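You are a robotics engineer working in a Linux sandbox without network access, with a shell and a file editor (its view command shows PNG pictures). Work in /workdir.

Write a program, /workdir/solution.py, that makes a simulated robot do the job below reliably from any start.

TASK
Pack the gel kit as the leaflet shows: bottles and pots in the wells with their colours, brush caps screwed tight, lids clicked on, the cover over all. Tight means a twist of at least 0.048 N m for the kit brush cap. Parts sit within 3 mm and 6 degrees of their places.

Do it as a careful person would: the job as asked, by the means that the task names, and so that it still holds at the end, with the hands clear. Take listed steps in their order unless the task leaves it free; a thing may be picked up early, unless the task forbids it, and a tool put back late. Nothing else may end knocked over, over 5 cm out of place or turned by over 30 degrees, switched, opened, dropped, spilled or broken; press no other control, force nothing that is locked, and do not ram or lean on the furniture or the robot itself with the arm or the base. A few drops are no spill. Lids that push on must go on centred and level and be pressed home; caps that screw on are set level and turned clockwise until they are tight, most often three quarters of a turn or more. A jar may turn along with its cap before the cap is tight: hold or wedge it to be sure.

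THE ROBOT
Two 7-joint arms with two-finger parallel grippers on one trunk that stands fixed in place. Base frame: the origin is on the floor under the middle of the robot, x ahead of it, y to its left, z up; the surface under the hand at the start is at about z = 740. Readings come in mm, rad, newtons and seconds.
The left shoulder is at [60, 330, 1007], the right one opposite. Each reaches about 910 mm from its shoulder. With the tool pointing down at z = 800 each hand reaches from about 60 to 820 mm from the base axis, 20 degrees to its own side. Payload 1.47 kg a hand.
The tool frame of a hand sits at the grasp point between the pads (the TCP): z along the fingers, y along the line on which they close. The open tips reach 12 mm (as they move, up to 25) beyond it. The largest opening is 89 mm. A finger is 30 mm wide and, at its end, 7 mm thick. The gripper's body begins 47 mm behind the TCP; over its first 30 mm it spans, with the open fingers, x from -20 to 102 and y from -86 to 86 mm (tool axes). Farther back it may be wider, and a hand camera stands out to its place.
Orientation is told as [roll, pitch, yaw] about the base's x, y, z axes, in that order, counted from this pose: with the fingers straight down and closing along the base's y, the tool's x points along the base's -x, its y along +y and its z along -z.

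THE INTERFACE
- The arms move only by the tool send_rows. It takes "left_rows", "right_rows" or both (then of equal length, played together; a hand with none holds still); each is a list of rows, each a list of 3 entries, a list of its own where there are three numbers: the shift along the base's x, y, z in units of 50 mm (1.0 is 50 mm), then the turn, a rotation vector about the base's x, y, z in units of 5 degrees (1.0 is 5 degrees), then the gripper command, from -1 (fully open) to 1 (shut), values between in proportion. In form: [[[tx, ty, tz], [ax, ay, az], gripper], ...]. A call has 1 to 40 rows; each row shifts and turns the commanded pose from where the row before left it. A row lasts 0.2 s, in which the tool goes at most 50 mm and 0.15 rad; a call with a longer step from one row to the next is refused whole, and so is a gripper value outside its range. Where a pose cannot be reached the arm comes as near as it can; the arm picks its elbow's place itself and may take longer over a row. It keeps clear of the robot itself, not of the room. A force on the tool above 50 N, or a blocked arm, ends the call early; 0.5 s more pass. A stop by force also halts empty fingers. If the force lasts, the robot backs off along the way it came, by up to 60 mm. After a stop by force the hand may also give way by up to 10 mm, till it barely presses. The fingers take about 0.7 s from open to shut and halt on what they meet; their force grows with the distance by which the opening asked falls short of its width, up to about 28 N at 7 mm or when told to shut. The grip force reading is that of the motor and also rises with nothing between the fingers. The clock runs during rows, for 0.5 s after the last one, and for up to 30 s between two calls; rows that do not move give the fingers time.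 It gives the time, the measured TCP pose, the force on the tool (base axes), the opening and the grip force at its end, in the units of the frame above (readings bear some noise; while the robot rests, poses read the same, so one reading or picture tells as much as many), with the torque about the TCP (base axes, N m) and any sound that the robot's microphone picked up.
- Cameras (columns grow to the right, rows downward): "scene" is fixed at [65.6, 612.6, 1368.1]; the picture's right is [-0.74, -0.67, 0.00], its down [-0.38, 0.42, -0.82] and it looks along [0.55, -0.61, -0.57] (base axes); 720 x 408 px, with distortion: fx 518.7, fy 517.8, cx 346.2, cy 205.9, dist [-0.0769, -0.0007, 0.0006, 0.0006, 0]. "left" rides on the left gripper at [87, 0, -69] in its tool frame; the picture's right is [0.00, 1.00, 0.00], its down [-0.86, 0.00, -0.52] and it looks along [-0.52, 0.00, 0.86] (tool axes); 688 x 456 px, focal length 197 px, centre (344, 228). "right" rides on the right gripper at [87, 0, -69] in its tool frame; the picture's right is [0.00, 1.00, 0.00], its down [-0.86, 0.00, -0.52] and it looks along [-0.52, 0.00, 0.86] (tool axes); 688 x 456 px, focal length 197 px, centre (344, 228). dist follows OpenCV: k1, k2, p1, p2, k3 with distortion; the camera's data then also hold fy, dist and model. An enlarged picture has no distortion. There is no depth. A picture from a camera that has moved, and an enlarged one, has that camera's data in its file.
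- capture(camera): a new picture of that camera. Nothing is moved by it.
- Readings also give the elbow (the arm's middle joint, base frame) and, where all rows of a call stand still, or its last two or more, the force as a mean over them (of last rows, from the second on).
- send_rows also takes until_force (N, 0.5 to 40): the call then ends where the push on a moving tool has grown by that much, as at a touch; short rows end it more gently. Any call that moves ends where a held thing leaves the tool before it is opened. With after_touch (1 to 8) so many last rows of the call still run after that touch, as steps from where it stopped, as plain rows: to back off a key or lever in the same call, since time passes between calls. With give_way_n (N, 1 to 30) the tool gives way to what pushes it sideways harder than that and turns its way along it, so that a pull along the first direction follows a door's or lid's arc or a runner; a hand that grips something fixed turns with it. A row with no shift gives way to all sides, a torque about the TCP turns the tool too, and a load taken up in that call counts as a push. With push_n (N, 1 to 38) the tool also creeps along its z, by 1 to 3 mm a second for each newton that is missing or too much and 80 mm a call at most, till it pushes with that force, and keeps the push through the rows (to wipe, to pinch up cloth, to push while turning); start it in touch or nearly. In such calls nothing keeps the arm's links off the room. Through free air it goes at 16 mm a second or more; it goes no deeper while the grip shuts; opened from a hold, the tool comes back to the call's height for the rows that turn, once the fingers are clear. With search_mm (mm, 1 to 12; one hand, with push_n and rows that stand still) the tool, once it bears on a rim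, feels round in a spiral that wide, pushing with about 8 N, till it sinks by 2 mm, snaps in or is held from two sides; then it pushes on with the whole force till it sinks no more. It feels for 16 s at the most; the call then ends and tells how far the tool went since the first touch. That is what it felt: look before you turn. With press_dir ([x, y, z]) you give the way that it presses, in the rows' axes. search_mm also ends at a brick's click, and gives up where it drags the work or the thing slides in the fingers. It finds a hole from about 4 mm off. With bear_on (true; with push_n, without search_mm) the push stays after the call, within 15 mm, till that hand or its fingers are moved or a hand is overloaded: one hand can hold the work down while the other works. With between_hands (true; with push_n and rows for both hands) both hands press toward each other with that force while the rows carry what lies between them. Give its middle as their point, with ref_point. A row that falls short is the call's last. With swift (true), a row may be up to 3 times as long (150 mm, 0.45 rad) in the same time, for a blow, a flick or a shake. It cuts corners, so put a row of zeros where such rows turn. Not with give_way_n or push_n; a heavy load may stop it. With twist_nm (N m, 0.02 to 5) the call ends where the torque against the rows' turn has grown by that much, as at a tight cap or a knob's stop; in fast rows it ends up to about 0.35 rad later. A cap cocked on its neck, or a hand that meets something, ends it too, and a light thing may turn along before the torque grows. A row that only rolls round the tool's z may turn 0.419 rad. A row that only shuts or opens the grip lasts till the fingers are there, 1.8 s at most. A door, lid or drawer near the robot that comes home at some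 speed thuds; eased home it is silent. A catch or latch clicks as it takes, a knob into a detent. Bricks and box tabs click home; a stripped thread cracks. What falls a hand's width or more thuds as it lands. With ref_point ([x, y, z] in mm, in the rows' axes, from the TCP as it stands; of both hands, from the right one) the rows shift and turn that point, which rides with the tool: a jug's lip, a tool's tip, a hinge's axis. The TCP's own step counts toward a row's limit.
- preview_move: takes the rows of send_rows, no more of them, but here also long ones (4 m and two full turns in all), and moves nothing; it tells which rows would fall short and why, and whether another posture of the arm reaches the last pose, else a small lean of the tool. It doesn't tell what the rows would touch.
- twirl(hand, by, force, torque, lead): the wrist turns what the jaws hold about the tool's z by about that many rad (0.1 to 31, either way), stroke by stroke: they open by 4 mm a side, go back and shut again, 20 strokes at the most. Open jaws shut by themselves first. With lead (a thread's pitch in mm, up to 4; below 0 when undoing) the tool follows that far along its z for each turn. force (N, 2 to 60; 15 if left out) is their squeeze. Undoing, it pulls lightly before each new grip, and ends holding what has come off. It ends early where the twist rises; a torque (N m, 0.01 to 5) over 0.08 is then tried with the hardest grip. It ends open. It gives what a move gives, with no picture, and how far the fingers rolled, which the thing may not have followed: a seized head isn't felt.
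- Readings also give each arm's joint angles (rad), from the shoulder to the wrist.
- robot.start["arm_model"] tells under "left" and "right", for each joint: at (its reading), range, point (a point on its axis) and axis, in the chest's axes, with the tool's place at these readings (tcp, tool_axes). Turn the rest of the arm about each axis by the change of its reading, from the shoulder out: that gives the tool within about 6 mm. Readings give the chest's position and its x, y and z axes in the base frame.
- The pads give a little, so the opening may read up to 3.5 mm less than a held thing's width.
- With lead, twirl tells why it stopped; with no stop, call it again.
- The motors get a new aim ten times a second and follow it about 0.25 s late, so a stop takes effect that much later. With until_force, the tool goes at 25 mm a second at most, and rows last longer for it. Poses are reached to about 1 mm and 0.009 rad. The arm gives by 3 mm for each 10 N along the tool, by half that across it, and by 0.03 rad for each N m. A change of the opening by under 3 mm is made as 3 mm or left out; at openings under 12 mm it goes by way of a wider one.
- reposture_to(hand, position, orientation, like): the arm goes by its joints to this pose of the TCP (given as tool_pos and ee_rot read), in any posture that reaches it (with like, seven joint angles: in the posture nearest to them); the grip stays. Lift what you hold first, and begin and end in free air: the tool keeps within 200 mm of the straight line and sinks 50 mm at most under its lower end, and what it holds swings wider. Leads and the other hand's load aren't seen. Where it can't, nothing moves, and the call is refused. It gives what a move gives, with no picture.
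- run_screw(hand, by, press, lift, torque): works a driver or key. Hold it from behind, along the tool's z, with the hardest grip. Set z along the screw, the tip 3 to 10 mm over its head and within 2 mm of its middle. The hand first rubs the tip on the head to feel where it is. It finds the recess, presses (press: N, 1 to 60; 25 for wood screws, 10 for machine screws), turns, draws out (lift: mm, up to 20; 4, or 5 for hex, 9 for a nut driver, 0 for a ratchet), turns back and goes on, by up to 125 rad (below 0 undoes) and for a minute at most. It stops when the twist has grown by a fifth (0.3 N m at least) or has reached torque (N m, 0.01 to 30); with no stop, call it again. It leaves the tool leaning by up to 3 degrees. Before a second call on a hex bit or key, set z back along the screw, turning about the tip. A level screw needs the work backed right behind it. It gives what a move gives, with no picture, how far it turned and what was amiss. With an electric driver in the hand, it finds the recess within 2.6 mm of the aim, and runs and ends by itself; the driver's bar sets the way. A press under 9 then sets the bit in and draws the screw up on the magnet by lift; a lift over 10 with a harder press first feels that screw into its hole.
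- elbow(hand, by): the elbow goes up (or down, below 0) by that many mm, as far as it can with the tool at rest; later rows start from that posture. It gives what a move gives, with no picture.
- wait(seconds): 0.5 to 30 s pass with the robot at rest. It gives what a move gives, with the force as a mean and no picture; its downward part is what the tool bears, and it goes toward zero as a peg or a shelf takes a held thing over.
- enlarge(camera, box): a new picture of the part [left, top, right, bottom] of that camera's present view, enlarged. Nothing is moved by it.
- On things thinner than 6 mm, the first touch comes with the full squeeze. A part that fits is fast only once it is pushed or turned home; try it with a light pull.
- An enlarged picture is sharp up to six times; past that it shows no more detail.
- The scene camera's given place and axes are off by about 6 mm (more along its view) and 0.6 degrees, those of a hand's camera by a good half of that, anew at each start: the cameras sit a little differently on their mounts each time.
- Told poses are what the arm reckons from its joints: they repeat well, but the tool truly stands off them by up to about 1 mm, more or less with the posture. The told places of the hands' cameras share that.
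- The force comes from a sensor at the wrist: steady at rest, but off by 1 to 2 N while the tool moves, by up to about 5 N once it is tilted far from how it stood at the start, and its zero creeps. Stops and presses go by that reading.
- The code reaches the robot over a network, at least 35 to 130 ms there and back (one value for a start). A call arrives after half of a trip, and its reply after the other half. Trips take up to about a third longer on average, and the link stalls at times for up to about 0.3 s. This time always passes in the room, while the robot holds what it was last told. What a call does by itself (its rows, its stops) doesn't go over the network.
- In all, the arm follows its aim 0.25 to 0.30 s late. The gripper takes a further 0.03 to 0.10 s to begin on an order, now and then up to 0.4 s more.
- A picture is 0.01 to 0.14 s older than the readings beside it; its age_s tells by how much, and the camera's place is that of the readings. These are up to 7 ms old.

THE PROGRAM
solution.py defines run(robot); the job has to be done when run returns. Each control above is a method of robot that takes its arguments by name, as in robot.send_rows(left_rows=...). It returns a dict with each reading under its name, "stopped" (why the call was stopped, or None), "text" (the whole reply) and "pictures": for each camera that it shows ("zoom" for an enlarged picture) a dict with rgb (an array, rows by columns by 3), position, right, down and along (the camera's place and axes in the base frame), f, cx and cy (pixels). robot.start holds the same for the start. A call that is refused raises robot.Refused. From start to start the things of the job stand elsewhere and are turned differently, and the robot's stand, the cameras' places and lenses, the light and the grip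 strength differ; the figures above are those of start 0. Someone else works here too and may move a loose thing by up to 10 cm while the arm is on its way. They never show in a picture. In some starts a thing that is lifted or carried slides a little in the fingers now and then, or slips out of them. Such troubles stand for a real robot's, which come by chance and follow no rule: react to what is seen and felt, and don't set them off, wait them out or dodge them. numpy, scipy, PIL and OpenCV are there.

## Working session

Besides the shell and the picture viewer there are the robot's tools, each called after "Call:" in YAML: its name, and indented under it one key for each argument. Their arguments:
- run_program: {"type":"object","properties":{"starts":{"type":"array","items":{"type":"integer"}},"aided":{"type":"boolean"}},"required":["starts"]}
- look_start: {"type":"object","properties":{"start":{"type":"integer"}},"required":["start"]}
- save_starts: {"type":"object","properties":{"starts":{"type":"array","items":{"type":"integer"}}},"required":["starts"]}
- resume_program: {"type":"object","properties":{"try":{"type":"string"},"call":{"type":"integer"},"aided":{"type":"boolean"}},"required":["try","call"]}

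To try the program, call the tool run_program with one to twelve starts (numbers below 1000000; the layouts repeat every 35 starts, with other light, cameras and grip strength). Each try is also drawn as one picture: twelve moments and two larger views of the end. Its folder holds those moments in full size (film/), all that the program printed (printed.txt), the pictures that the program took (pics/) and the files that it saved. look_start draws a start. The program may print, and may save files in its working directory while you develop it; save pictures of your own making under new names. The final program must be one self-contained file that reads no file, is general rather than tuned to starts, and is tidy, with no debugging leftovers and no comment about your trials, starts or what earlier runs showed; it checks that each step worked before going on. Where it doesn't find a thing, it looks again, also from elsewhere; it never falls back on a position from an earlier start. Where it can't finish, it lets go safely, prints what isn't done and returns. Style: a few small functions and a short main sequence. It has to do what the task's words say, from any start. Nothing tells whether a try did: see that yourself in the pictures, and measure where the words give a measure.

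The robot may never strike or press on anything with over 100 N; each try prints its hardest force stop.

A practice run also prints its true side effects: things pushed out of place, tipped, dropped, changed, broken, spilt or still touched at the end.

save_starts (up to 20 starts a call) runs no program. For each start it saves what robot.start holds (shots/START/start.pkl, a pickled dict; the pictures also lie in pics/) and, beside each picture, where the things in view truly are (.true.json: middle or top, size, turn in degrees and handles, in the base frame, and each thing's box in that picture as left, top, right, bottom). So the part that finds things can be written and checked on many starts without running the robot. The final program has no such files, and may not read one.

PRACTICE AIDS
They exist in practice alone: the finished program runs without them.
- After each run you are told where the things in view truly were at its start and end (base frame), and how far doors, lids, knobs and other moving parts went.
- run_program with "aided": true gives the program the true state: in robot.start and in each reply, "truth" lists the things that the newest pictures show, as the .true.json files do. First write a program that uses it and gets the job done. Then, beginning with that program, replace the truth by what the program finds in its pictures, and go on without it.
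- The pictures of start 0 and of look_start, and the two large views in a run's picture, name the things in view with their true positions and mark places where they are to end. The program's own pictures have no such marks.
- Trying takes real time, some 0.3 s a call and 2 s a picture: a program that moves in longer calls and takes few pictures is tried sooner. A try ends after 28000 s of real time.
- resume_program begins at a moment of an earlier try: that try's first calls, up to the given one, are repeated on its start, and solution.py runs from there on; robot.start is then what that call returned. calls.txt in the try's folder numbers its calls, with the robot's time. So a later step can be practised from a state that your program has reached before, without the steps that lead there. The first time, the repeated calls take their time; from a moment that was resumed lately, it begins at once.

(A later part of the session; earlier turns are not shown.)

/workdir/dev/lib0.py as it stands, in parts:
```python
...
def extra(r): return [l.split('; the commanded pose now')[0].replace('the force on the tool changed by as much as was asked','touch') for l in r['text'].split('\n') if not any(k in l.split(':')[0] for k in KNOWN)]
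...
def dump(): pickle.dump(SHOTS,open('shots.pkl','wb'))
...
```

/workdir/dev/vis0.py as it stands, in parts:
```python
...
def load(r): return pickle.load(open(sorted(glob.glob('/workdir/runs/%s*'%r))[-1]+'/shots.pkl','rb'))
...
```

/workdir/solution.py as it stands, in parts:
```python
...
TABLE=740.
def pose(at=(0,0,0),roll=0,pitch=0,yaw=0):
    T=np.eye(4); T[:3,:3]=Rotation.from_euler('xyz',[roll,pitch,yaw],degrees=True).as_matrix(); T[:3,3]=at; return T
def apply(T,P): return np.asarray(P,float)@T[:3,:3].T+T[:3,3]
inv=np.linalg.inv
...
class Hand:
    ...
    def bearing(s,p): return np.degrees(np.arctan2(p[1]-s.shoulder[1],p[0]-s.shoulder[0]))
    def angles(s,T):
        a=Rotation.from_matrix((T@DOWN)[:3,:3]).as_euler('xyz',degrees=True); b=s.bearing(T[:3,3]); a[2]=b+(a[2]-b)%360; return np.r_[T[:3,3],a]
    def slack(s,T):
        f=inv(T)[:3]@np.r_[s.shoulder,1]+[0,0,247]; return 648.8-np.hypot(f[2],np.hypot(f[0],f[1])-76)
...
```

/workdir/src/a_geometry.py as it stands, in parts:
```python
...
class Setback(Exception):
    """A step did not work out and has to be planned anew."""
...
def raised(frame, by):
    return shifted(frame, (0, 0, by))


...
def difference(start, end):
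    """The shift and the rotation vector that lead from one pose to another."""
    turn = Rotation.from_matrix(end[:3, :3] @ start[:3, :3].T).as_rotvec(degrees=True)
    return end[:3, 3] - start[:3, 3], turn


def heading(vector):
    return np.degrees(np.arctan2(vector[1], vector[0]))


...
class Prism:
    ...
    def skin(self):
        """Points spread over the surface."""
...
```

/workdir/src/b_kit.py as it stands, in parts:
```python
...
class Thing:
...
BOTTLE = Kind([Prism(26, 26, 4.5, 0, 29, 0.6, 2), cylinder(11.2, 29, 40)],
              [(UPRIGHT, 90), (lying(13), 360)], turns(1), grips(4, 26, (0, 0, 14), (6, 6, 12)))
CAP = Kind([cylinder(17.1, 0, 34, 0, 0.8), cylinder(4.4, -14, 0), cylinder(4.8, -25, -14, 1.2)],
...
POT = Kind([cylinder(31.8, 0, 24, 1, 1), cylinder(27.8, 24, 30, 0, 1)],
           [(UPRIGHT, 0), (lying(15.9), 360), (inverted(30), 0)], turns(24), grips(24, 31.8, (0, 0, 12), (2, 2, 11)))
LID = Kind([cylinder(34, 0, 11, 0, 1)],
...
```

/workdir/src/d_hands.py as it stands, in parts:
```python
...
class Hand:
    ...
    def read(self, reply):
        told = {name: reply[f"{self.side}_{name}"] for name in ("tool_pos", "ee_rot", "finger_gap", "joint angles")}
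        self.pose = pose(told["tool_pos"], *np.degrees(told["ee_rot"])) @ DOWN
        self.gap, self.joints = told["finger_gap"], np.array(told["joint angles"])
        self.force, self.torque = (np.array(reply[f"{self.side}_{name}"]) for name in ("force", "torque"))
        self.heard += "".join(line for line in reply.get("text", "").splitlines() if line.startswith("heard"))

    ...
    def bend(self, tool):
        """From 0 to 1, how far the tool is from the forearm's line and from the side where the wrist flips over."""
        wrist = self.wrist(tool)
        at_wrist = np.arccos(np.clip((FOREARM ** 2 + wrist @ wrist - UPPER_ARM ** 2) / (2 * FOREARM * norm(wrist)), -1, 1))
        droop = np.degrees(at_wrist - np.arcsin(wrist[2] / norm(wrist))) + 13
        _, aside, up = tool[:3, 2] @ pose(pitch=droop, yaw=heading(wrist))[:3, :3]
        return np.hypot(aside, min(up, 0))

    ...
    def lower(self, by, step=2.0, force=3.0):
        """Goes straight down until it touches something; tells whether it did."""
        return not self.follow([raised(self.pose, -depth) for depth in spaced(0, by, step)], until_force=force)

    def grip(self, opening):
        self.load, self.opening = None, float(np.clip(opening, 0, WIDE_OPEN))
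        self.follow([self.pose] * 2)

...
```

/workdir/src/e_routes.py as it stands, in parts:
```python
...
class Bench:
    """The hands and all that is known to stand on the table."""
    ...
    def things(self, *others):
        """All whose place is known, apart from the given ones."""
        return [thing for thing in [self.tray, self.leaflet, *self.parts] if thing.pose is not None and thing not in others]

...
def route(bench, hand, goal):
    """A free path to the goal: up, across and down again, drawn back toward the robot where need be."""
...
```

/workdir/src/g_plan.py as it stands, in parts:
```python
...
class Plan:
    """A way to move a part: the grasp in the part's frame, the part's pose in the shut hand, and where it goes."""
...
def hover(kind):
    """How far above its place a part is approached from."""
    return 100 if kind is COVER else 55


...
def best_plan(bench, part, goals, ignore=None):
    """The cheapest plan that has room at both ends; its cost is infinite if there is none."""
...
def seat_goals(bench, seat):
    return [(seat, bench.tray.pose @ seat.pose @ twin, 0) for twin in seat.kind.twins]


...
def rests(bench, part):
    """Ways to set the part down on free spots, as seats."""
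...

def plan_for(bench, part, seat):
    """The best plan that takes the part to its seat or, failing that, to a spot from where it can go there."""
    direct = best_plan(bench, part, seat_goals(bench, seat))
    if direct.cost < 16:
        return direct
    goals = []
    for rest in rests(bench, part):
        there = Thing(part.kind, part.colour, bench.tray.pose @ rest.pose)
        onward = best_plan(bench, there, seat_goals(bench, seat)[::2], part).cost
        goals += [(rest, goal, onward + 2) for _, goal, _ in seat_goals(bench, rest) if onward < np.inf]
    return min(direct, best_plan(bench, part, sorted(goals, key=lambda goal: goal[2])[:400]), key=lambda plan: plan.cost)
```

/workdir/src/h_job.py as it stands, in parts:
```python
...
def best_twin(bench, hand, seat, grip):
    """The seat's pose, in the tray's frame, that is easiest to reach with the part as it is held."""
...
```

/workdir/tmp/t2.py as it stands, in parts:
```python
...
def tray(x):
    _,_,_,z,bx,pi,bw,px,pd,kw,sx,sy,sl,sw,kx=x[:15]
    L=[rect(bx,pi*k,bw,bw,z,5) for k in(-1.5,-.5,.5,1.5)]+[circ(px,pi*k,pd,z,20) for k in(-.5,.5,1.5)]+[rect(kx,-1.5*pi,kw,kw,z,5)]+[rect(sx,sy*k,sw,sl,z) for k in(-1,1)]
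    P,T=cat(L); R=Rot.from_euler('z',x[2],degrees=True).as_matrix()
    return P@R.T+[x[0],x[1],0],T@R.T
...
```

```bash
    if "snap" not in hand.heard:
        raise Setback("the lid does not click")


# ---------------------------------------------------------------- the job

def deliver(bench, seat):
    """Takes the handiest fitting part to the seat, setting it down on the way if it needs another grasp."""
    for _ in range(4):
        if any(part.seat is seat for part in bench.parts):
            return next(part for part in bench.parts if part.seat is seat)
        parts = [part for part in bench.parts if (part.kind, part.colour, part.seat) == (seat.kind, seat.colour, None)]
        for part in parts:
            if part.kind is BOTTLE and not part.label_known:
                find_label(bench, part)
        plan = min((plan_for(bench, part, seat) for part in parts), key=lambda plan: plan.cost, default=Plan(np.inf))
        if plan.cost == np.inf:
            raise Setback("no part for it is in sight and in reach")
        pick(bench, plan)
        try:
            put(bench, plan.hand, plan.seat, plan.grip)
        except Setback:
            let_go(bench, plan)
            raise
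    raise Setback("the part needs too many grasps")


def let_go(bench, plan):
    """Sets a part that is still held back down on the table."""
    for rest in list(rests(bench, plan.part)) if plan.hand.load else ():
        try:
            return put(bench, plan.hand, rest, plan.grip)
        except Setback:
            if not plan.hand.load:
                return


def clear_hands(bench):
    for hand in bench.hands:
        if hand.load:
            hand.lower(hand.pose[2, 3] - TABLE, step=4)
        if hand.gap < WIDE_OPEN - 10:
            hand.grip(hand.gap + 8)
        park(bench, hand)


def get_ready(bench):
    for hand in bench.hands:
        hand.unwind()
        park(bench, hand)
    for hand in bench.hands:
        find_leaflet(bench, [find_tray(bench, hand)])
        calibrate(bench, hand)
    survey(bench)


def pack(bench, seats, setbacks):
    """Fills the seats of one step of the leaflet; after a setback it looks anew and tries another seat first."""
    waiting = list(seats)
    while waiting:
        seat = waiting.pop(0)
        try:
            part = deliver(bench, seat)
            if seat.kind in (CAP, LID):
                (screw if seat.kind is CAP else press)(bench, part)
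            bench.done.append(seat)
        except Setback as setback:
            print(f"{seat.name}: {setback}")
            setbacks.append(setback)
            if len(setbacks) > 4:
                raise
            waiting.append(seat)
            clear_hands(bench)
            survey(bench, len(setbacks))


def run(robot):
    bench, setbacks = Bench(robot), []
    try:
        get_ready(bench)
        for seats in STEPS:
            pack(bench, seats, setbacks)
    except (Setback, robot.Refused) as reason:
        print(f"Gave up: {reason}")
    clear_hands(bench)
    missing = [seat.name for seat in SEATS if seat not in bench.done]
    print("Not done: " + ", ".join(missing) if missing else "The kit is packed.")
E
cat > dev/load.py <<'E'
import glob,pickle,time,sys,json,os
for f in sorted(glob.glob('/workdir/src/*.py')): exec(compile(open(f).read(),f,'exec'))
np.set_printoptions(linewidth=200,suppress=True,precision=2)
KN={globals()[n]:n.lower() for n in 'BOTTLE CAP POT LID BLOCK BOARD COVER RACK REST LEAFLET TRAY'.split()}
E
python -c "exec(open('dev/load.py').read()); print('ok')"; python - <<'E'
import pickle
s=pickle.load(open('/workdir/shots/0/start.pkl','rb')); print(s.keys()); print({k:v for k,v in s['pictures']['left'].items() if k!='rgb'}); print(s['arm_model']['left']['range'])
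S=pickle.load(open('/workdir/runs/009_start10/shots.pkl','rb')); print({k:v for k,v in S[1].items() if k not in('rgb','truth')})
E
cat tmp/lay2.py | head -40
```

```text
ok
dict_keys(['stopped', 'text', 'clock', 'left_tool_pos', 'left_ee_rot', 'left_force', 'left_torque', 'left_finger_gap', 'left_grip_force', 'left_joint angles', 'left_elbow', 'right_tool_pos', 'right_ee_rot', 'right_force', 'right_torque', 'right_finger_gap', 'right_grip_force', 'right_joint angles', 'right_elbow', 'chest position', 'chest axes', 'pictures', 'arm_model'])
{'position': array([ 368.3,   85.6, 1112.9]), 'right': array([8.e-04, 1.e+00, 2.e-04]), 'down': array([ 0.8563, -0.0009,  0.5165]), 'along': array([ 5.165e-01, -2.000e-04, -8.563e-01]), 'f': 197.4, 'cx': 344.0, 'cy': 228.0, 'age_s': 0.026}
[[-3.05433, 3.05433], [-2.02458, 2.05949], [-3.05433, 3.05433], [-0.05236, 3.15905], [-3.05433, 3.05433], [-1.65806, 3.10669], [-3.05433, 3.05433]]
{'position': array([360.6, 178.7, 974.4]), 'right': array([-0.2024, -0.9792,  0.0109]), 'down': array([-0.9492,  0.1935, -0.248 ]), 'along': array([ 0.2407, -0.0605, -0.9687]), 'f': 529.4, 'cx': 349.4, 'cy': 375.5, 'age_s': 0.019, 'cam': 'left', 'tag': 'tray', 'tool': array([[ 6.89570405e-01, -2.01577571e-01,  6.95599841e-01,
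         3.48700000e+02],
       [-1.33757286e-01, -9.79408078e-01, -1.51224353e-01,
         1.79500000e+02],
       [ 7.11759541e-01,  1.12382917e-02, -7.02333294e-01,
         8.63400000e+02],
       [ 0.00000000e+00,  0.00000000e+00,  0.00000000e+00,
         1.00000000e+00]])}
import json,pickle,numpy as np
np.set_printoptions(linewidth=200,suppress=True,precision=3)
for i in range(35):
    d=pickle.load(open(f'shots/{i}/start.pkl','rb'))
    T=json.load(open(f'shots/{i}/pics/000_scene.true.json'))['things']
    s=''
    for t in T:
        x,y,_=t['centre']; r=np.hypot(x-60,abs(y)-330)
        if r>700: s+=f" {t['name'].split()[-1]}({x:.0f},{y:.0f},{t['yaw']:.0f})={r:.0f}"
    c=d['pictures']['left']
    print(i,c['position']-d['left_tool_pos'],d['pictures']['right']['position']-d['right_tool_pos'],s)
```

```bash
cd /workdir; wc -l src/*.py; python -c "exec(open('dev/load.py').read()); print('ok')"; tail -30 src/h_job.py; cat runs/009_start10/pics/010_zoom.json; ls runs/009_start10/pics | tail -3; head -c 600 runs/009_start10/calls.txt
```

```text
  130 src/a_geometry.py
  127 src/b_kit.py
  227 src/c_vision.py
  154 src/d_hands.py
  112 src/e_routes.py
  133 src/f_find.py
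  130 src/g_plan.py
  255 src/h_job.py
 1268 total
ok
    """Fills the seats of one step of the leaflet; after a setback it looks anew and tries another seat first."""
    waiting = list(seats)
    while waiting:
        seat = waiting.pop(0)
        try:
            part = deliver(bench, seat)
            if seat.kind in (CAP, LID):
                (screw if seat.kind is CAP else press)(bench, part)
            bench.done.append(seat)
        except Setback as setback:
            print(f"{seat.name}: {setback}")
            setbacks.append(setback)
            if len(setbacks) > 4:
                raise
            waiting.append(seat)
            clear_hands(bench)
            survey(bench, len(setbacks))


def run(robot):
    bench, setbacks = Bench(robot), []
    try:
        get_ready(bench)
        for seats in STEPS:
            pack(bench, seats, setbacks)
    except (Setback, robot.Refused) as reason:
        print(f"Gave up: {reason}")
    clear_hands(bench)
    missing = [seat.name for seat in SEATS if seat not in bench.done]
    print("Not done: " + ", ".join(missing) if missing else "The kit is packed.")
{"position": [360.6, 178.7, 974.4], "right": [-0.2024, -0.9792, 0.0109], "down": [-0.9492, 0.1935, -0.248], "along": [0.2407, -0.0605, -0.9687], "f": 529.4, "cx": 349.4, "cy": 375.5, "age_s": 0.019}044_zoom.png
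047_zoom.json
047_zoom.png
1 4.4 s send_rows
2 6.8 s send_rows
3 11.2 s send_rows
4 13.8 s send_rows
5 16.0 s send_rows
6 16.0 s enlarge
7 18.7 s send_rows
8 18.8 s enlarge
9 21.2 s send_rows
10 21.3 s enlarge
11 25.5 s send_rows
12 25.6 s enlarge
13 28.0 s send_rows
14 28.1 s enlarge
15 30.3 s send_rows
16 30.4 s enlarge
17 32.8 s send_rows
18 32.9 s enlarge
19 35.9 s send_rows
20 36.0 s enlarge
21 38.8 s send_rows
22 41.1 s send_rows
23 41.1 s enlarge
24 44.0 s send_rows
25 44.0 s enlarge
26 46.5 s send_rows
27 46.5 s enlarge
28 50.3 s send_rows
29 50.3 s enlarge
30 52.8 s send_rows
31 52.8 s enlarge
32 55.9 s send_ro
```

```bash
cd /workdir; cat > dev/hook.py <<'E'


# ================================================================ development logging (not in the final program)
import pickle as _pickle, time as _time, traceback as _tb
_KN={globals()[n]:n.lower() for n in 'BOTTLE CAP POT LID BLOCK BOARD COVER RACK REST LEAFLET TRAY'.split()}
class _D: log=None; n=0; truth=None; views={}; events=[]; quiet=0; clock=0; bench=None; peak=0
def _f(v,n=1): return '('+' '.join('%.*f'%(n,x) for x in np.ravel(v))+')'
def _L(*a): print(*a,file=_D.log,flush=True)
def _P(T):
    tilt=np.degrees(np.arccos(np.clip(T[2,2],-1,1)))
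    return _f(T[:3,3])+' y%.1f t%.1f'%(heading(T[:,2]) if 45<tilt<135 else heading(T[:,0]),tilt)
def _N(t): return t.colour+' '+_KN[t.kind]
def _T(t):
    if not _D.truth: return ''
    mid=apply(t.pose,(t.kind.skin.min(0)+t.kind.skin.max(0))/2)
    k=min(_D.truth,key=lambda k:norm(mid-k['centre'])); e=mid-k['centre']
    return ' | truth %s err %s yaw %s tilt %s'%(k['name'],_f(e),k['yaw'],k['tilt']) if norm(e)<25 else ' | no truth near'
_KNOWN=('tool_pos','ee_rot','_force','mean force','_torque','finger_gap','joint angles','_elbow','chest ','clock','joints allow','truth','picture')
class _Robot:
    def __init__(s,r): s.r=r; s.start=r.start; s.Refused=r.Refused
    def __getattr__(s,name):
        def call(**k):
            _D.n+=1
            try: r=getattr(s.r,name)(**k)
            except s.r.Refused as e: _L('  #%d %s REFUSED %s'%(_D.n,name,e)); raise
            _D.clock=r.get('clock',_D.clock)
            if name in('enlarge','capture'): _D.truth=r.get('truth'); return r
            ex=[l.split('; the commanded pose now')[0].replace('the force on the tool changed by as much as was asked','touch')[:200] for l in r['text'].split('\n') if l and not any(x in l.split(':')[0] for x in _KNOWN)]
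            side='left' if 'left_rows' in k or k.get('hand')=='left' else 'right'
            if name=='preview_move':
                if 'fall short' in r['text']: _L('  #%d preview'%_D.n,side,r['text'][:300])
                return r
            _L('  #%d t%.0f %s %s%s'%(_D.n,_D.clock,side[0],name if name!='send_rows' else len(k[side+'_rows']),''.join(' '+x[0] for x in k if x in('until_force','twist_nm'))),_f(r[side+'_tool_pos']),_f(np.degrees(r[side+'_ee_rot'])),'F',_f(r[side+'_force']),'T',_f(r[side+'_torque'],3),'gap',r[side+'_finger_gap'],'q',_f(np.degrees(r[side+'_joint angles'][4:]),0),*ex)
            return r
        return call
def _wrap(name,before=None,after=None,quiet=False):
    f=globals()[name]
    def g(*a,**k):
        if before and not _D.quiet: _L(name,before(*a,**k))
        _D.quiet+=quiet; t=_time.time()
        try: r=f(*a,**k)
        except Setback as e:
            _L('!! %s: %s'%(name,e)); raise
        finally: _D.quiet-=quiet
        if after and not _D.quiet: _L(name,after(r,*a,**k),*(['%.1fs'%(_time.time()-t)] if quiet else []))
        return r
    globals()[name]=g
_view=Hand.view
def _v(self,target,half):
    v=_view(self,target,half); v.id=_D.n
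    _D.views[v.id]=dict(side=self.side,mount=self.mount_error,white=self.white,tool=self.pose,gap=self.gap,truth=_D.truth,things=[(_KN[t.kind],t.colour,t.pose,t.seat and t.seat.name) for t in _D.bench.things()],load=self.load and _KN[self.load.kind],hold=self.hold)
    _L('  #%d view'%v.id,self.side[0],_f(self.pose[:3,3],2),_f(self.angles(self.pose)),'bend %.2f slack %.0f'%(self.bend(self.pose),self.slack(self.pose))); return v
Hand.view=_v
_bi=Bench.__init__
def _b(self,robot): _bi(self,robot); _D.bench=self
Bench.__init__=_b
def _ev(tag,views,kind,guess,result,score):
    _D.events.append(dict(tag=tag,views=[v.id for v in views],kind=_KN[kind],guess=guess,pose=result,score=score))
    return '%s %.2f moved %s %s'%(_KN[kind],score,_f(difference(guess,result)[0],2),_f(difference(guess,result)[1]))
_wrap('adjust',after=lambda r,views,kind,guess,*a,**k:_ev('adjust',views,kind,guess,r[1],r[0]))
_wrap('settle',after=lambda r,views,thing,guesses,*a:_ev('settle',views,thing.kind,guesses[0],r[1],r[0]))
_wrap('spot_tray',after=lambda r,v:'%.2f %s'%(r[0],_P(r[1])))
_wrap('calibrate',after=lambda r,b,h:'%s %s %s white %s tray %s'%(h.side,_f(h.mount_error[:3,3]),_f(difference(np.eye(4),h.mount_error)[1],2),_f(h.white,2),_P(b.tray.pose)))
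_wrap('find_leaflet',after=lambda r,b,v:_P(b.leaflet.pose),quiet=True)
def _ident(r,b,views,upset):
    _D.events.append(dict(tag='identify',views=[v.id for v in views],upset=upset,things=[(_KN[t.kind],t.colour,t.pose,t.seat and t.seat.name) for t in b.things()]))
    _D.truth=[t for v in views for t in _D.views[v.id]['truth'] or []]
    return ''.join('\n    %s %s%s'%(_N(t),_P(t.pose),_T(t)) for t in b.parts if not t.seat)
_wrap('identify',after=_ident,quiet=True)
_wrap('confirm',after=lambda r,b,v,t,*a:_N(t)+' '+_P(t.pose)+_T(t))
_wrap('label_signs',after=lambda r,v,b:_f(r,2))
_wrap('find_label',after=lambda r,b,t:_N(t)+' '+_P(t.pose)+_T(t))
def _plan(p,b,part,seat):
    if p.cost==np.inf: return _N(part)+' none'
    g=part.pose@p.grasp
    return '%s %.1f %s grasp %s %s open %.0f hold %s -> %s'%(_N(part),p.cost,p.hand.side,_f(g[:3,3]),_f(p.hand.angles(g),0),p.opening,_f(p.hold[:3,3]),p.seat.name or 'spot '+_P(b.tray.pose@p.seat.pose))
_wrap('plan_for',after=_plan,quiet=True)
def _hold(r,b,h,v):
    h.load.pose=h.pose@h.hold; return _f(h.hold[:3,3],2)+' at '+_P(h.load.pose)+_T(h.load)
_wrap('check_hold',after=_hold)
_wrap('check_tray',after=lambda r,*a:_P(r))
_wrap('deliver',before=lambda b,s:'==== '+s.name+' t%.0f call %d'%(_D.clock,_D.n))
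for _n in 'pick put insert screw press survey let_go'.split(): _wrap(_n,before=lambda *a,**k:'')
_wrap('travel'); _wrap('look')
_run=run
def run(robot):
    _D.log=open('log.txt','w'); t=_time.time(); c=_time.process_time()
    try: globals().get('_main',_run)(_Robot(robot))
    except Exception: _L(_tb.format_exc()); print(_tb.format_exc()[-700:])
    finally: _pickle.dump(dict(views=_D.views,events=_D.events),open('trace.pkl','wb'))
    print('clock %.0f wall %.0f cpu %.0f calls %d'%(_D.clock,_time.time()-t,_time.process_time()-c,_D.n))
E
cat > dev/build.sh <<'E'
#!/bin/bash
# build.sh [final | extra.py]
cd /workdir
if [ "$1" = final ]; then cat src/*.py > solution.py; else cat src/*.py dev/hook.py $1 > solution.py; fi
python -m py_compile solution.py && wc -l solution.py
E
chmod +x dev/build.sh
cat > tmp/p1.py <<'E'
exec(open('/workdir/dev/load.py').read())
class R: 
    def __init__(s,i): s.start=pickle.load(open(f'/workdir/shots/{i}/start.pkl','rb'))
CAL=pickle.load(open('tmp/cal1.pkl','rb'))
def build(d):
    i=int(d.split('start')[1]); b=Bench(R(i)); b.tray.pose=CAL[d,'right'][1]
    b.leaflet.pose=b.tray.pose@pose((200,0,0))@LEAFLET.stances[0][0]
    for t in json.load(open(f'/workdir/shots/{i}/pics/000_scene.true.json'))['things']:
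        n=t['name']; at=(*t['centre'][:2],TABLE); y=t['yaw']
        if 'bottle' in n: th=Thing(BOTTLE,n.split()[0],pose(at,yaw=y+90),label_known=True)
        elif 'glitter' in n: th=Thing(POT,n.split()[0],pose(at))
        elif 'lid' in n: th=Thing(LID,'black',pose(at))
        elif 'block' in n: th=Thing(BLOCK,'peach',pose(at,yaw=y)@BLOCK.stances[0][0])
        elif 'board' in n: th=Thing(BOARD,'rose',pose(at,yaw=y)@BOARD.stances[0][0])
        elif 'cover' in n: th=Thing(COVER,'gold',pose(at,yaw=y))
        elif 'cap' in n: th=Thing(CAP,'white',pose(at,yaw=y-90)@pose((-4.5,0,0))@CAP.stances[0][0])
        b.parts.append(th)
    return b
for d in sys.argv[1:]:
    d=glob.glob('runs/0[01][09]_start'+d)[0]; b=build(d); print(d,b.tray.pose[:2,3])
    for seat in SEATS:
        for leg in range(4):
            t=time.time(); parts=[p for p in b.parts if (p.kind,p.colour,p.seat)==(seat.kind,seat.colour,None)]
            if not parts: break
            p=min((plan_for(b,x,seat) for x in parts),key=lambda p:p.cost)
            if p.cost==np.inf: print('  ',seat.name,'NONE',[x.pose[:2,3] for x in parts]); break
            h=p.hand; g=p.part.pose@p.grasp; h.pose=h.home; h.gap=p.opening; h.load=None; msg=''
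            try:
                n1=len(route(b,h,raised(g,hover(seat.kind)))); h.pose=raised(g,hover(seat.kind)); h.load=p.part; h.hold=p.hold; h.gap=p.grip.width
                goal=b.tray.pose@best_twin(b,h,p.seat,p.grip); pl=goal@inv(p.hold); n2=len(route(b,h,raised(pl,p.seat.depth+18))); h.load=None
            except Setback as e: print('  ',seat.name,e); break
            tw=lambda T: (h.angles(T)[1],h.angles(T)[2]-h.bearing(T[:3,3])-180)
            print('   %-26s %4.1f %s p%3.0f tw%4.0f -> p%3.0f tw%4.0f  o%2.0f hold %s rows %d %d %s %.1fs'%(seat.name,p.cost,h.side[0],*tw(g),*tw(pl),p.opening,p.hold[:3,3].round(),n1,n2,'' if p.seat.depth else 'SPOT',time.time()-t))
            p.part.pose=goal
            if p.seat.depth: p.part.seat=seat; break
E
python tmp/p1.py 10 8
```

```text
runs/009_start10 [479.3  149.63]
   red bottle                  4.0 l p -0 tw  39 -> p -0 tw  13  o38 hold [ 0. -0. 43.] rows 13 14  0.2s
   pink bottle                 4.2 l p -0 tw  16 -> p -0 tw -72  o38 hold [ 0. -0. 43.] rows 17 25  0.2s
   purple bottle               4.8 l p -0 tw  59 -> p -0 tw  24  o38 hold [-0.  0. 43.] rows 15 19  0.3s
   teal bottle                 8.5 l p -0 tw   5 -> p -0 tw -44  o38 hold [ 0.  0. 29.] rows 10 24 SPOT 10.5s
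   teal bottle                 4.2 l p -0 tw  46 -> p -0 tw -61  o38 hold [ 0.  0. 43.] rows 21 19  0.3s
   cap on the red bottle       8.0 l p 60 tw  52 -> p-30 tw  -2  o29 hold [-2. -0. 35.] rows 26 21  1.0s
   cap on the pink bottle     11.2 r p-30 tw -70 -> p 60 tw  28  o29 hold [-8. -0. 32.] rows 17 30  0.9s
   cap on the purple bottle   10.9 r p 60 tw  17 -> p-30 tw -88  o29 hold [-3. -0. 35.] rows 23 24  0.6s
   cap on the teal bottle     14.3 r p-30 tw   9 -> p 60 tw -28  o51 hold [-8. -0. 32.] rows 16 20  0.5s
   gold pot                    4.2 l p -0 tw   1 -> p -0 tw  -1  o44 hold [ 0.  0. 43.] rows 23 19  1.2s
   silver pot                  4.7 l p -0 tw   2 -> p -0 tw  20  o44 hold [ 0. -0. 43.] rows 25 16  1.3s
   blue pot                    3.9 l p -0 tw  -0 -> p -0 tw  26  o44 hold [ 0.  0. 43.] rows 20 12  1.2s
   lid on the gold pot         4.7 l p 10 tw  64 -> p 10 tw  29  o46 hold [-13.   0.  28.] rows 22 14  2.9s
   left emery board            4.6 l p -0 tw -34 -> p -0 tw -71  o16 hold [-0.  0. 30.] rows 20 14  0.3s
   right emery board           4.5 l p -0 tw -45 -> p -0 tw -59  o16 hold [-0.  0. 30.] rows 17 12  0.2s
   buffing block               2.8 l p -0 tw  -4 -> p -0 tw  31  o36 hold [-0.  0. 15.] rows 23 13  0.3s
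   cover                       2.1 l p -0 tw  86 -> p -0 tw -67  o24 hold [  0.   0. 104.] rows 17 32  0.3s
runs/009_start8 [729.39 -51.19]
   red bottle NONE [array([627., -52.])]
   pink bottle                 6.9 r p 20 tw -41 -> p 20 tw -23  o38 hold [-17.   0.  43.] rows 26 13  0.2s
   purple bottle               7.0 r p 20 tw -10 -> p 20 tw -19  o38 hold [-17.  -0.  43.] rows 28 19  0.3s
   teal bottle                17.2 r p 20 tw -50 -> p 20 tw -86  o38 hold [-11.   0.  29.] rows 30 28 SPOT 3.2s
   teal bottle                 7.0 r p 20 tw  94 -> p 20 tw -16  o38 hold [-17.   0.  43.] rows 18 20  0.2s
   cap on the red bottle       9.9 r p-30 tw 110 -> p 60 tw -27  o29 hold [-8. -0. 32.] rows 22 27  7.9s
   cap on the pink bottle     13.3 r p 60 tw  12 -> p-30 tw-127  o29 hold [-2.  0. 35.] rows 23 29  7.9s
   cap on the purple bottle   15.7 r p 60 tw  34 -> p-30 tw-123  o51 hold [-3.  0. 35.] rows 28 31  5.8s
   cap on the teal bottle     26.5 r p 45 tw  17 -> p 45 tw -34  o51 hold [-23.   0.   9.] rows 28 20 SPOT 5.8s
   cap on the teal bottle      9.2 r p-30 tw -33 -> p 60 tw  30  o29 hold [-8. -0. 32.] rows 18 23  0.4s
   gold pot NONE [array([ 603., -441.])]
   silver pot NONE [array([ 749., -334.])]
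   blue pot NONE [array([858., -18.])]
   lid on the gold pot         5.0 r p 20 tw  48 -> p 20 tw -12  o46 hold [-14.  -0.  29.] rows 19 16  1.7s
   left emery board            5.9 r p -0 tw  63 -> p -0 tw  63  o16 hold [ 0. -0. 30.] rows 21 12  0.2s
   right emery board           4.9 r p -0 tw  54 -> p -0 tw  70  o16 hold [ 0.  0. 30.] rows 24 13  0.2s
   buffing block               3.7 r p -0 tw -38 -> p -0 tw -17  o36 hold [ 0.  0. 15.] rows 21 11  0.3s
   cover                       8.8 l p 30 tw  -4 -> p 30 tw  30  o62 hold [-52.   0.  93.] rows 22 16  0.2s
```

```bash
cd /workdir; sed -i 's/grips(4, 26, (0, 0, 14), (6, 6, 12))/grips(4, 26, (0, 0, 19), (6, 6, 8))/; s/grips(24, 31.8, (0, 0, 12), (2, 2, 11))/grips(24, 31.8, (0, 0, 17), (2, 2, 6.5))/' src/b_kit.py
(python tmp/p1.py 8 17 31 12 13 16 20 23 > tmp/o1.txt &  python tmp/p1.py 28 3 33 4 6 7 9 > tmp/o2.txt; wait); cat tmp/o1.txt tmp/o2.txt | grep -v " p -0 tw.* p -0 tw" | grep -v "^   lid" | cut -c1-110 | awk '/runs|NONE|SPOT|free|held|cover|bottle  .* o38|pot/' | head -70; cat tmp/o1.txt tmp/o2.txt | grep "cap on" | awk '{print}' | grep -c "p 60 tw.*-> p-30"; cat tmp/o1.txt tmp/o2.txt | grep -c "p-30 tw.*-> p 60"
```

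```text
Still running in the background as job /tmp/bash_jobs.1000/276b46815582 (pid 3003).
```

```bash
cd /workdir; cat tmp/o1.txt tmp/o2.txt | wc -l; ps aux | grep p1.py | head; uptime; python - <<'E'
import os; print(os.cpu_count())
E
```

```text
212
agent     3031  0.0  0.0   4320  2652 ?        S    07:02   0:00 grep p1.py
 07:02:15 up  2:03,  0 users,  load average: 1.65, 1.70, 1.00
2
```

```bash
cd /workdir; cat tmp/o1.txt tmp/o2.txt | grep -v " p -0 tw.* p -0 tw" | grep -v "^   lid" | cut -c1-110 | awk '/runs|NONE|SPOT|free|held|cover|bottle  .* o38|pot/' | head -70; cat tmp/o1.txt tmp/o2.txt | grep -c "p 60 tw.*-> p-30"; cat tmp/o1.txt tmp/o2.txt | grep -c "p-30 tw.*-> p 60"; cat tmp/o1.txt tmp/o2.txt | awk '{t=$NF; sub("s","",t); if (t+0>15) print}' | cut -c1-120 | head -20
```

```text
runs/009_start8 [729.39 -51.19]
   red bottle                  8.6 r p 30 tw 106 -> p 30 tw -26  o38 hold [-19.   0.  43.] rows 24 26  0.3s
   pink bottle                 6.4 r p 20 tw -41 -> p 20 tw -23  o38 hold [-16.   0.  43.] rows 26 13  0.2s
   purple bottle               6.4 r p 20 tw -10 -> p 20 tw -19  o38 hold [-16.  -0.  43.] rows 28 19  0.2s
   teal bottle                15.3 r p 20 tw -50 -> p 20 tw -86  o38 hold [-6.  0. 32.] rows 30 28 SPOT 3.0s
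   teal bottle                 6.5 r p 20 tw  94 -> p 20 tw -16  o38 hold [-16.   0.  43.] rows 18 20  0.2s
   cap on the teal bottle     26.5 r p 45 tw  17 -> p 45 tw -34  o51 hold [-23.   0.   9.] rows 28 20 SPOT 5.4
   gold pot                    6.1 r p 20 tw  41 -> p 20 tw -27  o44 hold [-20.   0.  42.] rows 17 24  1.6s
   silver pot                  5.2 r p 10 tw   0 -> p 10 tw -24  o44 hold [-13.   0.  43.] rows 22 18  1.7s
   blue pot NONE [array([858., -18.])]
   cover                       8.8 l p 30 tw  -4 -> p 30 tw  30  o62 hold [-52.   0.  93.] rows 22 16  0.2s
runs/009_start17 [ 429.78 -100.02]
runs/009_start31 [631.06  50.64]
   cover                       4.0 l p 20 tw -15 -> p 20 tw -64  o24 hold [-31.   0. 103.] rows 21 20  0.2s
runs/010_start12 [581.36 -50.18]
   teal bottle                 6.4 r p 10 tw -46 -> p 10 tw  70  o38 hold [-7.  0. 44.] rows 28 21  0.3s
   cap on the teal bottle     20.7 r p 10 tw  69 -> p 10 tw  39  o51 hold [19. -0. 26.] rows 23 20 SPOT 11.5s
   gold pot                    6.5 r p 20 tw   3 -> p 20 tw -19  o44 hold [-20.   0.  42.] rows 24 24  2.1s
runs/010_start13 [630.63   0.57]
   purple bottle               7.9 r p 10 tw-100 -> p 10 tw  63  o38 hold [-7.  0. 44.] rows 21 32  0.3s
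   teal bottle                 8.8 l p 20 tw 114 -> p 20 tw -57  o38 hold [-16.   0.  43.] rows 22 38  0.3s
   cap on the teal bottle     18.1 r p 20 tw -24 -> p 20 tw -46  o29 hold [-26.  -0.  15.] rows 27 16 SPOT 11.
   cap on the teal bottle      9.6 r p-30 tw -46 -> p 60 tw  38  o29 hold [-8. -0. 32.] rows 20 25  0.4sruns/0
   cap on the teal bottle     33.8 l p 45 tw -16 -> p 45 tw  46  o73 hold [-23.   0.   9.] rows 29 20 SPOT 9.8
   gold pot                    6.0 r p 10 tw  -6 -> p 10 tw -24  o44 hold [-13.   0.  43.] rows 19 22  2.0s
   blue pot                   10.6 r p 45 tw  51 -> p 45 tw -33  o44 hold [-26.  -0.  39.] rows 27 19  1.8s
runs/010_start3 [679.75  -0.8 ]
   pink bottle                 6.8 l p 10 tw  44 -> p 10 tw -65  o38 hold [-7.  0. 44.] rows 16 26  0.3s
   purple bottle              13.1 l p 20 tw  12 -> p 20 tw  43  o38 hold [-6.  0. 32.] rows 26 16 SPOT 10.1s
   purple bottle               5.6 l p 20 tw -48 -> p 20 tw  28  o38 hold [-16.   0.  43.] rows 21 16  0.3s
   teal bottle                10.3 r p 45 tw -44 -> p 45 tw  69  o38 hold [-27.   0.  38.] rows 30 22  0.3s
   cap on the purple bottle   19.8 r p 20 tw -18 -> p 20 tw -28  o29 hold [10. -0. 28.] rows 27 17 SPOT 22.9s
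   cap on the teal bottle     20.0 r p 30 tw  15 -> p 30 tw -45  o29 hold [ 8. -0. 32.] rows 28 19 SPOT 10.5s
   gold pot                    6.1 r p 10 tw  -5 -> p 10 tw -18  o44 hold [-13.  -0.  43.] rows 18 26  1.8s
   cover                       3.9 l p 10 tw  -9 -> p 10 tw -63  o24 hold [-15.   0. 105.] rows 20 20  0.1s
runs/010_start33 [630.31  98.98]
   cap on the purple bottle   16.1 l p 10 tw  39 -> p 10 tw   5  o29 hold [-19.   0.  19.] rows 25 19 SPOT 17.
   cap on the teal bottle     17.8 l p 10 tw  45 -> p 10 tw -56  o29 hold [19.  0. 26.] rows 26 25 SPOT 9.7s
   silver pot                  6.3 r p 10 tw  -2 -> p 10 tw -39  o44 hold [-13.   0.  43.] rows 20 23  1.9s
runs/010_start4 [629.86   0.81]
   purple bottle               9.1 l p 30 tw 112 -> p 30 tw -60  o38 hold [-20.   0.  43.] rows 19 35  0.3s
   cap on the purple bottle   19.9 r p 30 tw  11 -> p 30 tw -50  o29 hold [-24.   0.  13.] rows 29 19 SPOT 21.
   cap on the teal bottle     22.6 r p 45 tw -65 -> p 45 tw -37  o29 hold [-23.   0.   9.] rows 25 17 SPOT 11.
   silver pot                  6.2 r p 20 tw  -2 -> p 20 tw -32  o44 hold [-20.   0.  42.] rows 27 15  2.0s
runs/010_start6 [630.61  -0.21]
   purple bottle               5.9 l p 20 tw  -4 -> p 20 tw -60  o38 hold [-16.   0.  43.] rows 27 16  0.3s
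   cap on the purple bottle   19.1 r p 20 tw  56 -> p 20 tw -41  o29 hold [-26.   0.  15.] rows 25 23 SPOT 23.
   cap on the teal bottle NONE [array([ 900.93, -221.71])]
runs/010_start7 [630.13 -49.15]
   cover                       4.3 l p 10 tw -90 -> p 10 tw -57  o24 hold [-15.  -0. 105.] rows 21 15  0.1s
runs/010_start9 [679.5   50.19]
   purple bottle               7.1 l p 20 tw  74 -> p 20 tw -65  o38 hold [-16.   0.  43.] rows 15 29  0.2s
   teal bottle                 5.7 l p 20 tw  41 -> p 20 tw  28  o38 hold [-16.   0.  43.] rows 15 26  0.2s
   cap on the teal bottle     16.3 r p 10 tw -32 -> p 10 tw  54  o29 hold [19. -0. 26.] rows 25 23 SPOT 9.3s
   gold pot                    8.4 r p 30 tw -52 -> p 30 tw  -6  o44 hold [-22.   0.  41.] rows 15 23  1.7s
   silver pot                  6.4 r p 10 tw  -1 -> p 10 tw -33  o44 hold [-13.   0.  43.] rows 18 22  1.7s
   blue pot                    4.8 r p 10 tw   6 -> p 10 tw -30  o44 hold [-13.   0.  43.] rows 21 23  1.8s
23
24
runs/009_start31 [631.06  50.64]
   cap on the red bottle      13.5 r p-30 tw 127 -> p 60 tw  40  o29 hold [-8.  0. 32.] rows 27 23  23.5s
   cap on the pink bottle     14.5 r p-30 tw  63 -> p 60 tw  27  o51 hold [-8.  0. 32.] rows 19 20  21.0s
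   cap on the red bottle       9.7 r p-30 tw  60 -> p 60 tw  29  o29 hold [-8.  0. 32.] rows 15 20  25.5s
   cap on the pink bottle     11.7 r p-30 tw -97 -> p 60 tw  33  o29 hold [-8.  0. 32.] rows 22 34  25.7s
   cap on the purple bottle   14.9 r p -0 tw  76 -> p -0 tw  -8  o29 hold [-19.   0.  19.] rows 18 20 SPOT 23.5s
   cap on the teal bottle      9.6 r p-30 tw -46 -> p 60 tw  38  o29 hold [-8. -0. 32.] rows 20 25  0.4sruns/010_start28
   cap on the red bottle       9.9 r p-30 tw  37 -> p 60 tw  29  o29 hold [-8.  0. 32.] rows 19 19  22.7s
   cap on the pink bottle      9.9 r p-30 tw  70 -> p 60 tw  33  o29 hold [-8.  0. 32.] rows 17 20  21.5s
   cap on the purple bottle   19.8 r p 20 tw -18 -> p 20 tw -28  o29 hold [10. -0. 28.] rows 27 17 SPOT 22.9s
runs/010_start33 [630.31  98.98]
   cap on the red bottle      13.4 l p 60 tw   3 -> p-30 tw -74  o29 hold [-2.  0. 35.] rows 33 23  21.3s
   cap on the pink bottle     13.0 r p 60 tw -16 -> p-30 tw-126  o29 hold [-2.  0. 35.] rows 19 24  21.3s
   cap on the purple bottle   16.1 l p 10 tw  39 -> p 10 tw   5  o29 hold [-19.   0.  19.] rows 25 19 SPOT 17.2s
   cap on the red bottle      10.6 r p-30 tw -83 -> p 60 tw  28  o29 hold [-8.  0. 32.] rows 20 30  24.3s
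   cap on the pink bottle     10.3 r p 60 tw  87 -> p-30 tw-103  o29 hold [-3. -0. 35.] rows 18 32  22.4s
   cap on the purple bottle   19.9 r p 30 tw  11 -> p 30 tw -50  o29 hold [-24.   0.  13.] rows 29 19 SPOT 21.8s
   cap on the red bottle      10.1 r p-30 tw  60 -> p 60 tw  27  o29 hold [-8.  0. 32.] rows 17 19  20.3s
   cap on the pink bottle     10.2 r p 60 tw  81 -> p-30 tw-104  o29 hold [-3.  0. 35.] rows 22 35  20.1s
   cap on the purple bottle   19.1 r p 20 tw  56 -> p 20 tw -41  o29 hold [-26.   0.  15.] rows 25 23 SPOT 23.1s
```

```bash
cd /workdir; pkill -f tmp/p1.py; python - <<'E'
p='src/g_plan.py'; s=open(p).read()
i=s.index('def plan_for')
s=s[:i]+'''def detours(bench, part, seat):
    """Goals on free spots, each with the cost of going on from there to the seat."""
    goals = []
    for rest in rests(bench, part):
        there = Thing(part.kind, part.colour, bench.tray.pose @ rest.pose)
        onward = best_plan(bench, there, seat_goals(bench, seat)[::2], part).cost
        goals += [(rest, goal, onward + 2) for _, goal, _ in seat_goals(bench, rest) if onward < np.inf]
    return sorted(goals, key=lambda goal: goal[2])[:400]


def plan_for(bench, parts, seat):
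    """The best plan that takes one of the parts to the seat or, failing that, to a spot from where it can go there."""
    plans = [best_plan(bench, part, seat_goals(bench, seat)) for part in parts]
    if parts and min(plan.cost for plan in plans) > 14:
        goals = detours(bench, parts[0], seat)
        plans += [best_plan(bench, part, goals) for part in parts]
    plan = min(plans, key=lambda plan: plan.cost, default=Plan(np.inf))
    if plan.cost == np.inf:
        raise Setback("no part for it is in sight and in reach")
    return plan
'''
open(p,'w').write(s)
p='src/h_job.py'; s=open(p).read()
s=s.replace('''        plan = min((plan_for(bench, part, seat) for part in parts), key=lambda plan: plan.cost, default=Plan(np.inf))
        if plan.cost == np.inf:
            raise Setback("no part for it is in sight and in reach")
''','''        plan = plan_for(bench, parts, seat)
''')
open(p,'w').write(s)
p='dev/hook.py'; s=open(p).read()
s=s.replace('''def _plan(p,b,part,seat):
    if p.cost==np.inf: return _N(part)+' none'
''','''def _plan(p,b,parts,seat):
    part=p.part
''')
open(p,'w').write(s)
p='tmp/p1.py'; s=open(p).read()
s=s.replace('''            p=min((plan_for(b,x,seat) for x in parts),key=lambda p:p.cost)
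            if p.cost==np.inf: print''','''            try: p=plan_for(b,parts,seat)
            except Setback: print''')
open(p,'w').write(s)
E
cat > tmp/x1.py <<'E'
STEPS[1:]=[]
E
dev/build.sh tmp/x1.py
```

```text
1367 solution.py
```

Call:
run_program:
  starts: [0,10]
  aided: true

```text
start 0: the program ran to its end; ended at 337 s after 215 calls; force stops 0; side effects: none; picture: runs/012_start0/film.png
truly, at the start (base frame, mm): red kit bottle middle [585.0, 329.0, 760.0], turned 0.0 degrees; pink kit bottle middle [539.0, 182.0, 760.0], turned -94.0 degrees; purple kit bottle middle [424.0, 214.0, 760.0], turned 140.0 degrees; teal kit bottle middle [426.0, 274.0, 760.0], turned -95.0 degrees; gold glitter pot middle [680.0, -462.0, 755.0], turned -138.0 degrees; silver glitter pot middle [434.0, -205.0, 755.0], turned 15.0 degrees; blue glitter pot middle [591.0, -265.0, 755.0], turned -81.0 degrees; buffing block middle [629.0, -339.0, 768.0], turned 86.0 degrees; mini emery board middle [506.0, 73.0, 757.0], turned -103.0 degrees; mini emery board middle [483.0, -29.0, 757.0], turned -103.0 degrees; clear kit cover middle [705.0, 276.0, 786.0], turned 101.0 degrees; kit brush cap middle [453.0, -394.0, 748.0], turned -172.0 degrees; kit brush cap middle [512.0, -217.0, 749.0], turned 120.0 degrees; kit brush cap middle [558.0, -423.0, 749.0], turned -44.0 degrees; kit brush cap middle [584.0, -179.0, 749.0], turned -155.0 degrees; pot lid middle [745.0, -85.0, 745.0], turned 34.0 degrees
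truly, at the end (base frame, mm): red kit bottle middle [670.0, 71.0, 772.0], turned -89.0 degrees; pink kit bottle middle [670.0, 24.0, 772.0], turned -91.0 degrees; purple kit bottle middle [671.0, -24.0, 772.0], turned -90.0 degrees; teal kit bottle middle [670.0, -72.0, 772.0], turned -179.0 degrees; gold glitter pot middle [680.0, -462.0, 755.0], turned -138.0 degrees; silver glitter pot middle [434.0, -205.0, 755.0], turned 15.0 degrees; blue glitter pot middle [591.0, -265.0, 755.0], turned -81.0 degrees; buffing block middle [629.0, -339.0, 768.0], turned 86.0 degrees; mini emery board middle [506.0, 73.0, 757.0], turned -103.0 degrees; mini emery board middle [483.0, -29.0, 757.0], turned -103.0 degrees; clear kit cover middle [705.0, 276.0, 786.0], turned 101.0 degrees; kit brush cap middle [453.0, -394.0, 748.0], turned -172.0 degrees; kit brush cap middle [512.0, -217.0, 749.0], turned 120.0 degrees; kit brush cap middle [558.0, -423.0, 749.0], turned -44.0 degrees; kit brush cap middle [584.0, -179.0, 749.0], turned -155.0 degrees; pot lid middle [745.0, -85.0, 745.0], turned 34.0 degrees
Not done: cap on the red bottle, cap on the pink bottle, cap on the purple bottle, cap on the teal bottle, gold pot, silver pot, blue pot, lid on the gold pot, lid on the silver pot, lid on the blue pot, left emery board, right emery board, buffing block, cover
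clock 337 wall 302 cpu 22 calls 215

start 10: the program ran to its end; ended at 476 s after 317 calls; force stops 0; side effects: none; picture: runs/012_start10/film.png
truly, at the start (base frame, mm): red kit bottle middle [302.0, 268.0, 760.0], turned -65.0 degrees; pink kit bottle middle [609.0, 545.0, 760.0], turned 37.0 degrees; purple kit bottle middle [268.0, 384.0, 760.0], turned -16.0 degrees; teal kit bottle middle [340.0, 428.0, 760.0], turned 114.0 degrees; gold glitter pot middle [277.0, -56.0, 755.0], turned 35.0 degrees; silver glitter pot middle [457.0, -95.0, 755.0], turned -125.0 degrees; blue glitter pot middle [605.0, 188.0, 755.0], turned 116.0 degrees; buffing block middle [465.0, -8.0, 768.0], turned -44.0 degrees; mini emery board middle [272.0, 141.0, 757.0], turned -87.0 degrees; mini emery board middle [278.0, 37.0, 757.0], turned -87.0 degrees; clear kit cover middle [462.0, 396.0, 786.0], turned -85.0 degrees; kit brush cap middle [576.0, -285.0, 749.0], turned 23.0 degrees; kit brush cap middle [743.0, -225.0, 749.0], turned -65.0 degrees; kit brush cap middle [400.0, -188.0, 749.0], turned 143.0 degrees; kit brush cap middle [635.0, 4.0, 749.0], turned -69.0 degrees; pot lid middle [648.0, 118.0, 745.0], turned 22.0 degrees
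truly, at the end (base frame, mm): red kit bottle middle [520.0, 222.0, 772.0], turned 1.0 degrees; pink kit bottle middle [520.0, 173.0, 772.0], turned -90.0 degrees; purple kit bottle middle [521.0, 125.0, 772.0], turned -90.0 degrees; teal kit bottle middle [520.0, 77.0, 772.0], turned 0.0 degrees; gold glitter pot middle [277.0, -56.0, 755.0], turned 35.0 degrees; silver glitter pot middle [457.0, -95.0, 755.0], turned -125.0 degrees; blue glitter pot middle [605.0, 188.0, 755.0], turned 116.0 degrees; buffing block middle [465.0, -8.0, 768.0], turned -44.0 degrees; mini emery board middle [272.0, 141.0, 757.0], turned -87.0 degrees; mini emery board middle [278.0, 37.0, 757.0], turned -87.0 degrees; clear kit cover middle [462.0, 396.0, 786.0], turned -85.0 degrees; kit brush cap middle [576.0, -285.0, 749.0], turned 23.0 degrees; kit brush cap middle [743.0, -225.0, 749.0], turned -65.0 degrees; kit brush cap middle [400.0, -188.0, 749.0], turned 143.0 degrees; kit brush cap middle [635.0, 4.0, 749.0], turned -69.0 degrees; pot lid middle [648.0, 118.0, 745.0], turned 22.0 degrees
red bottle: the arm can't get there
purple bottle: the arm can't get there
Not done: cap on the red bottle, cap on the pink bottle, cap on the purple bottle, cap on the teal bottle, gold pot, silver pot, blue pot, lid on the gold pot, lid on the silver pot, lid on the blue pot, left emery board, right emery board, buffing block, cover
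clock 476 wall 423 cpu 76 calls 317
```

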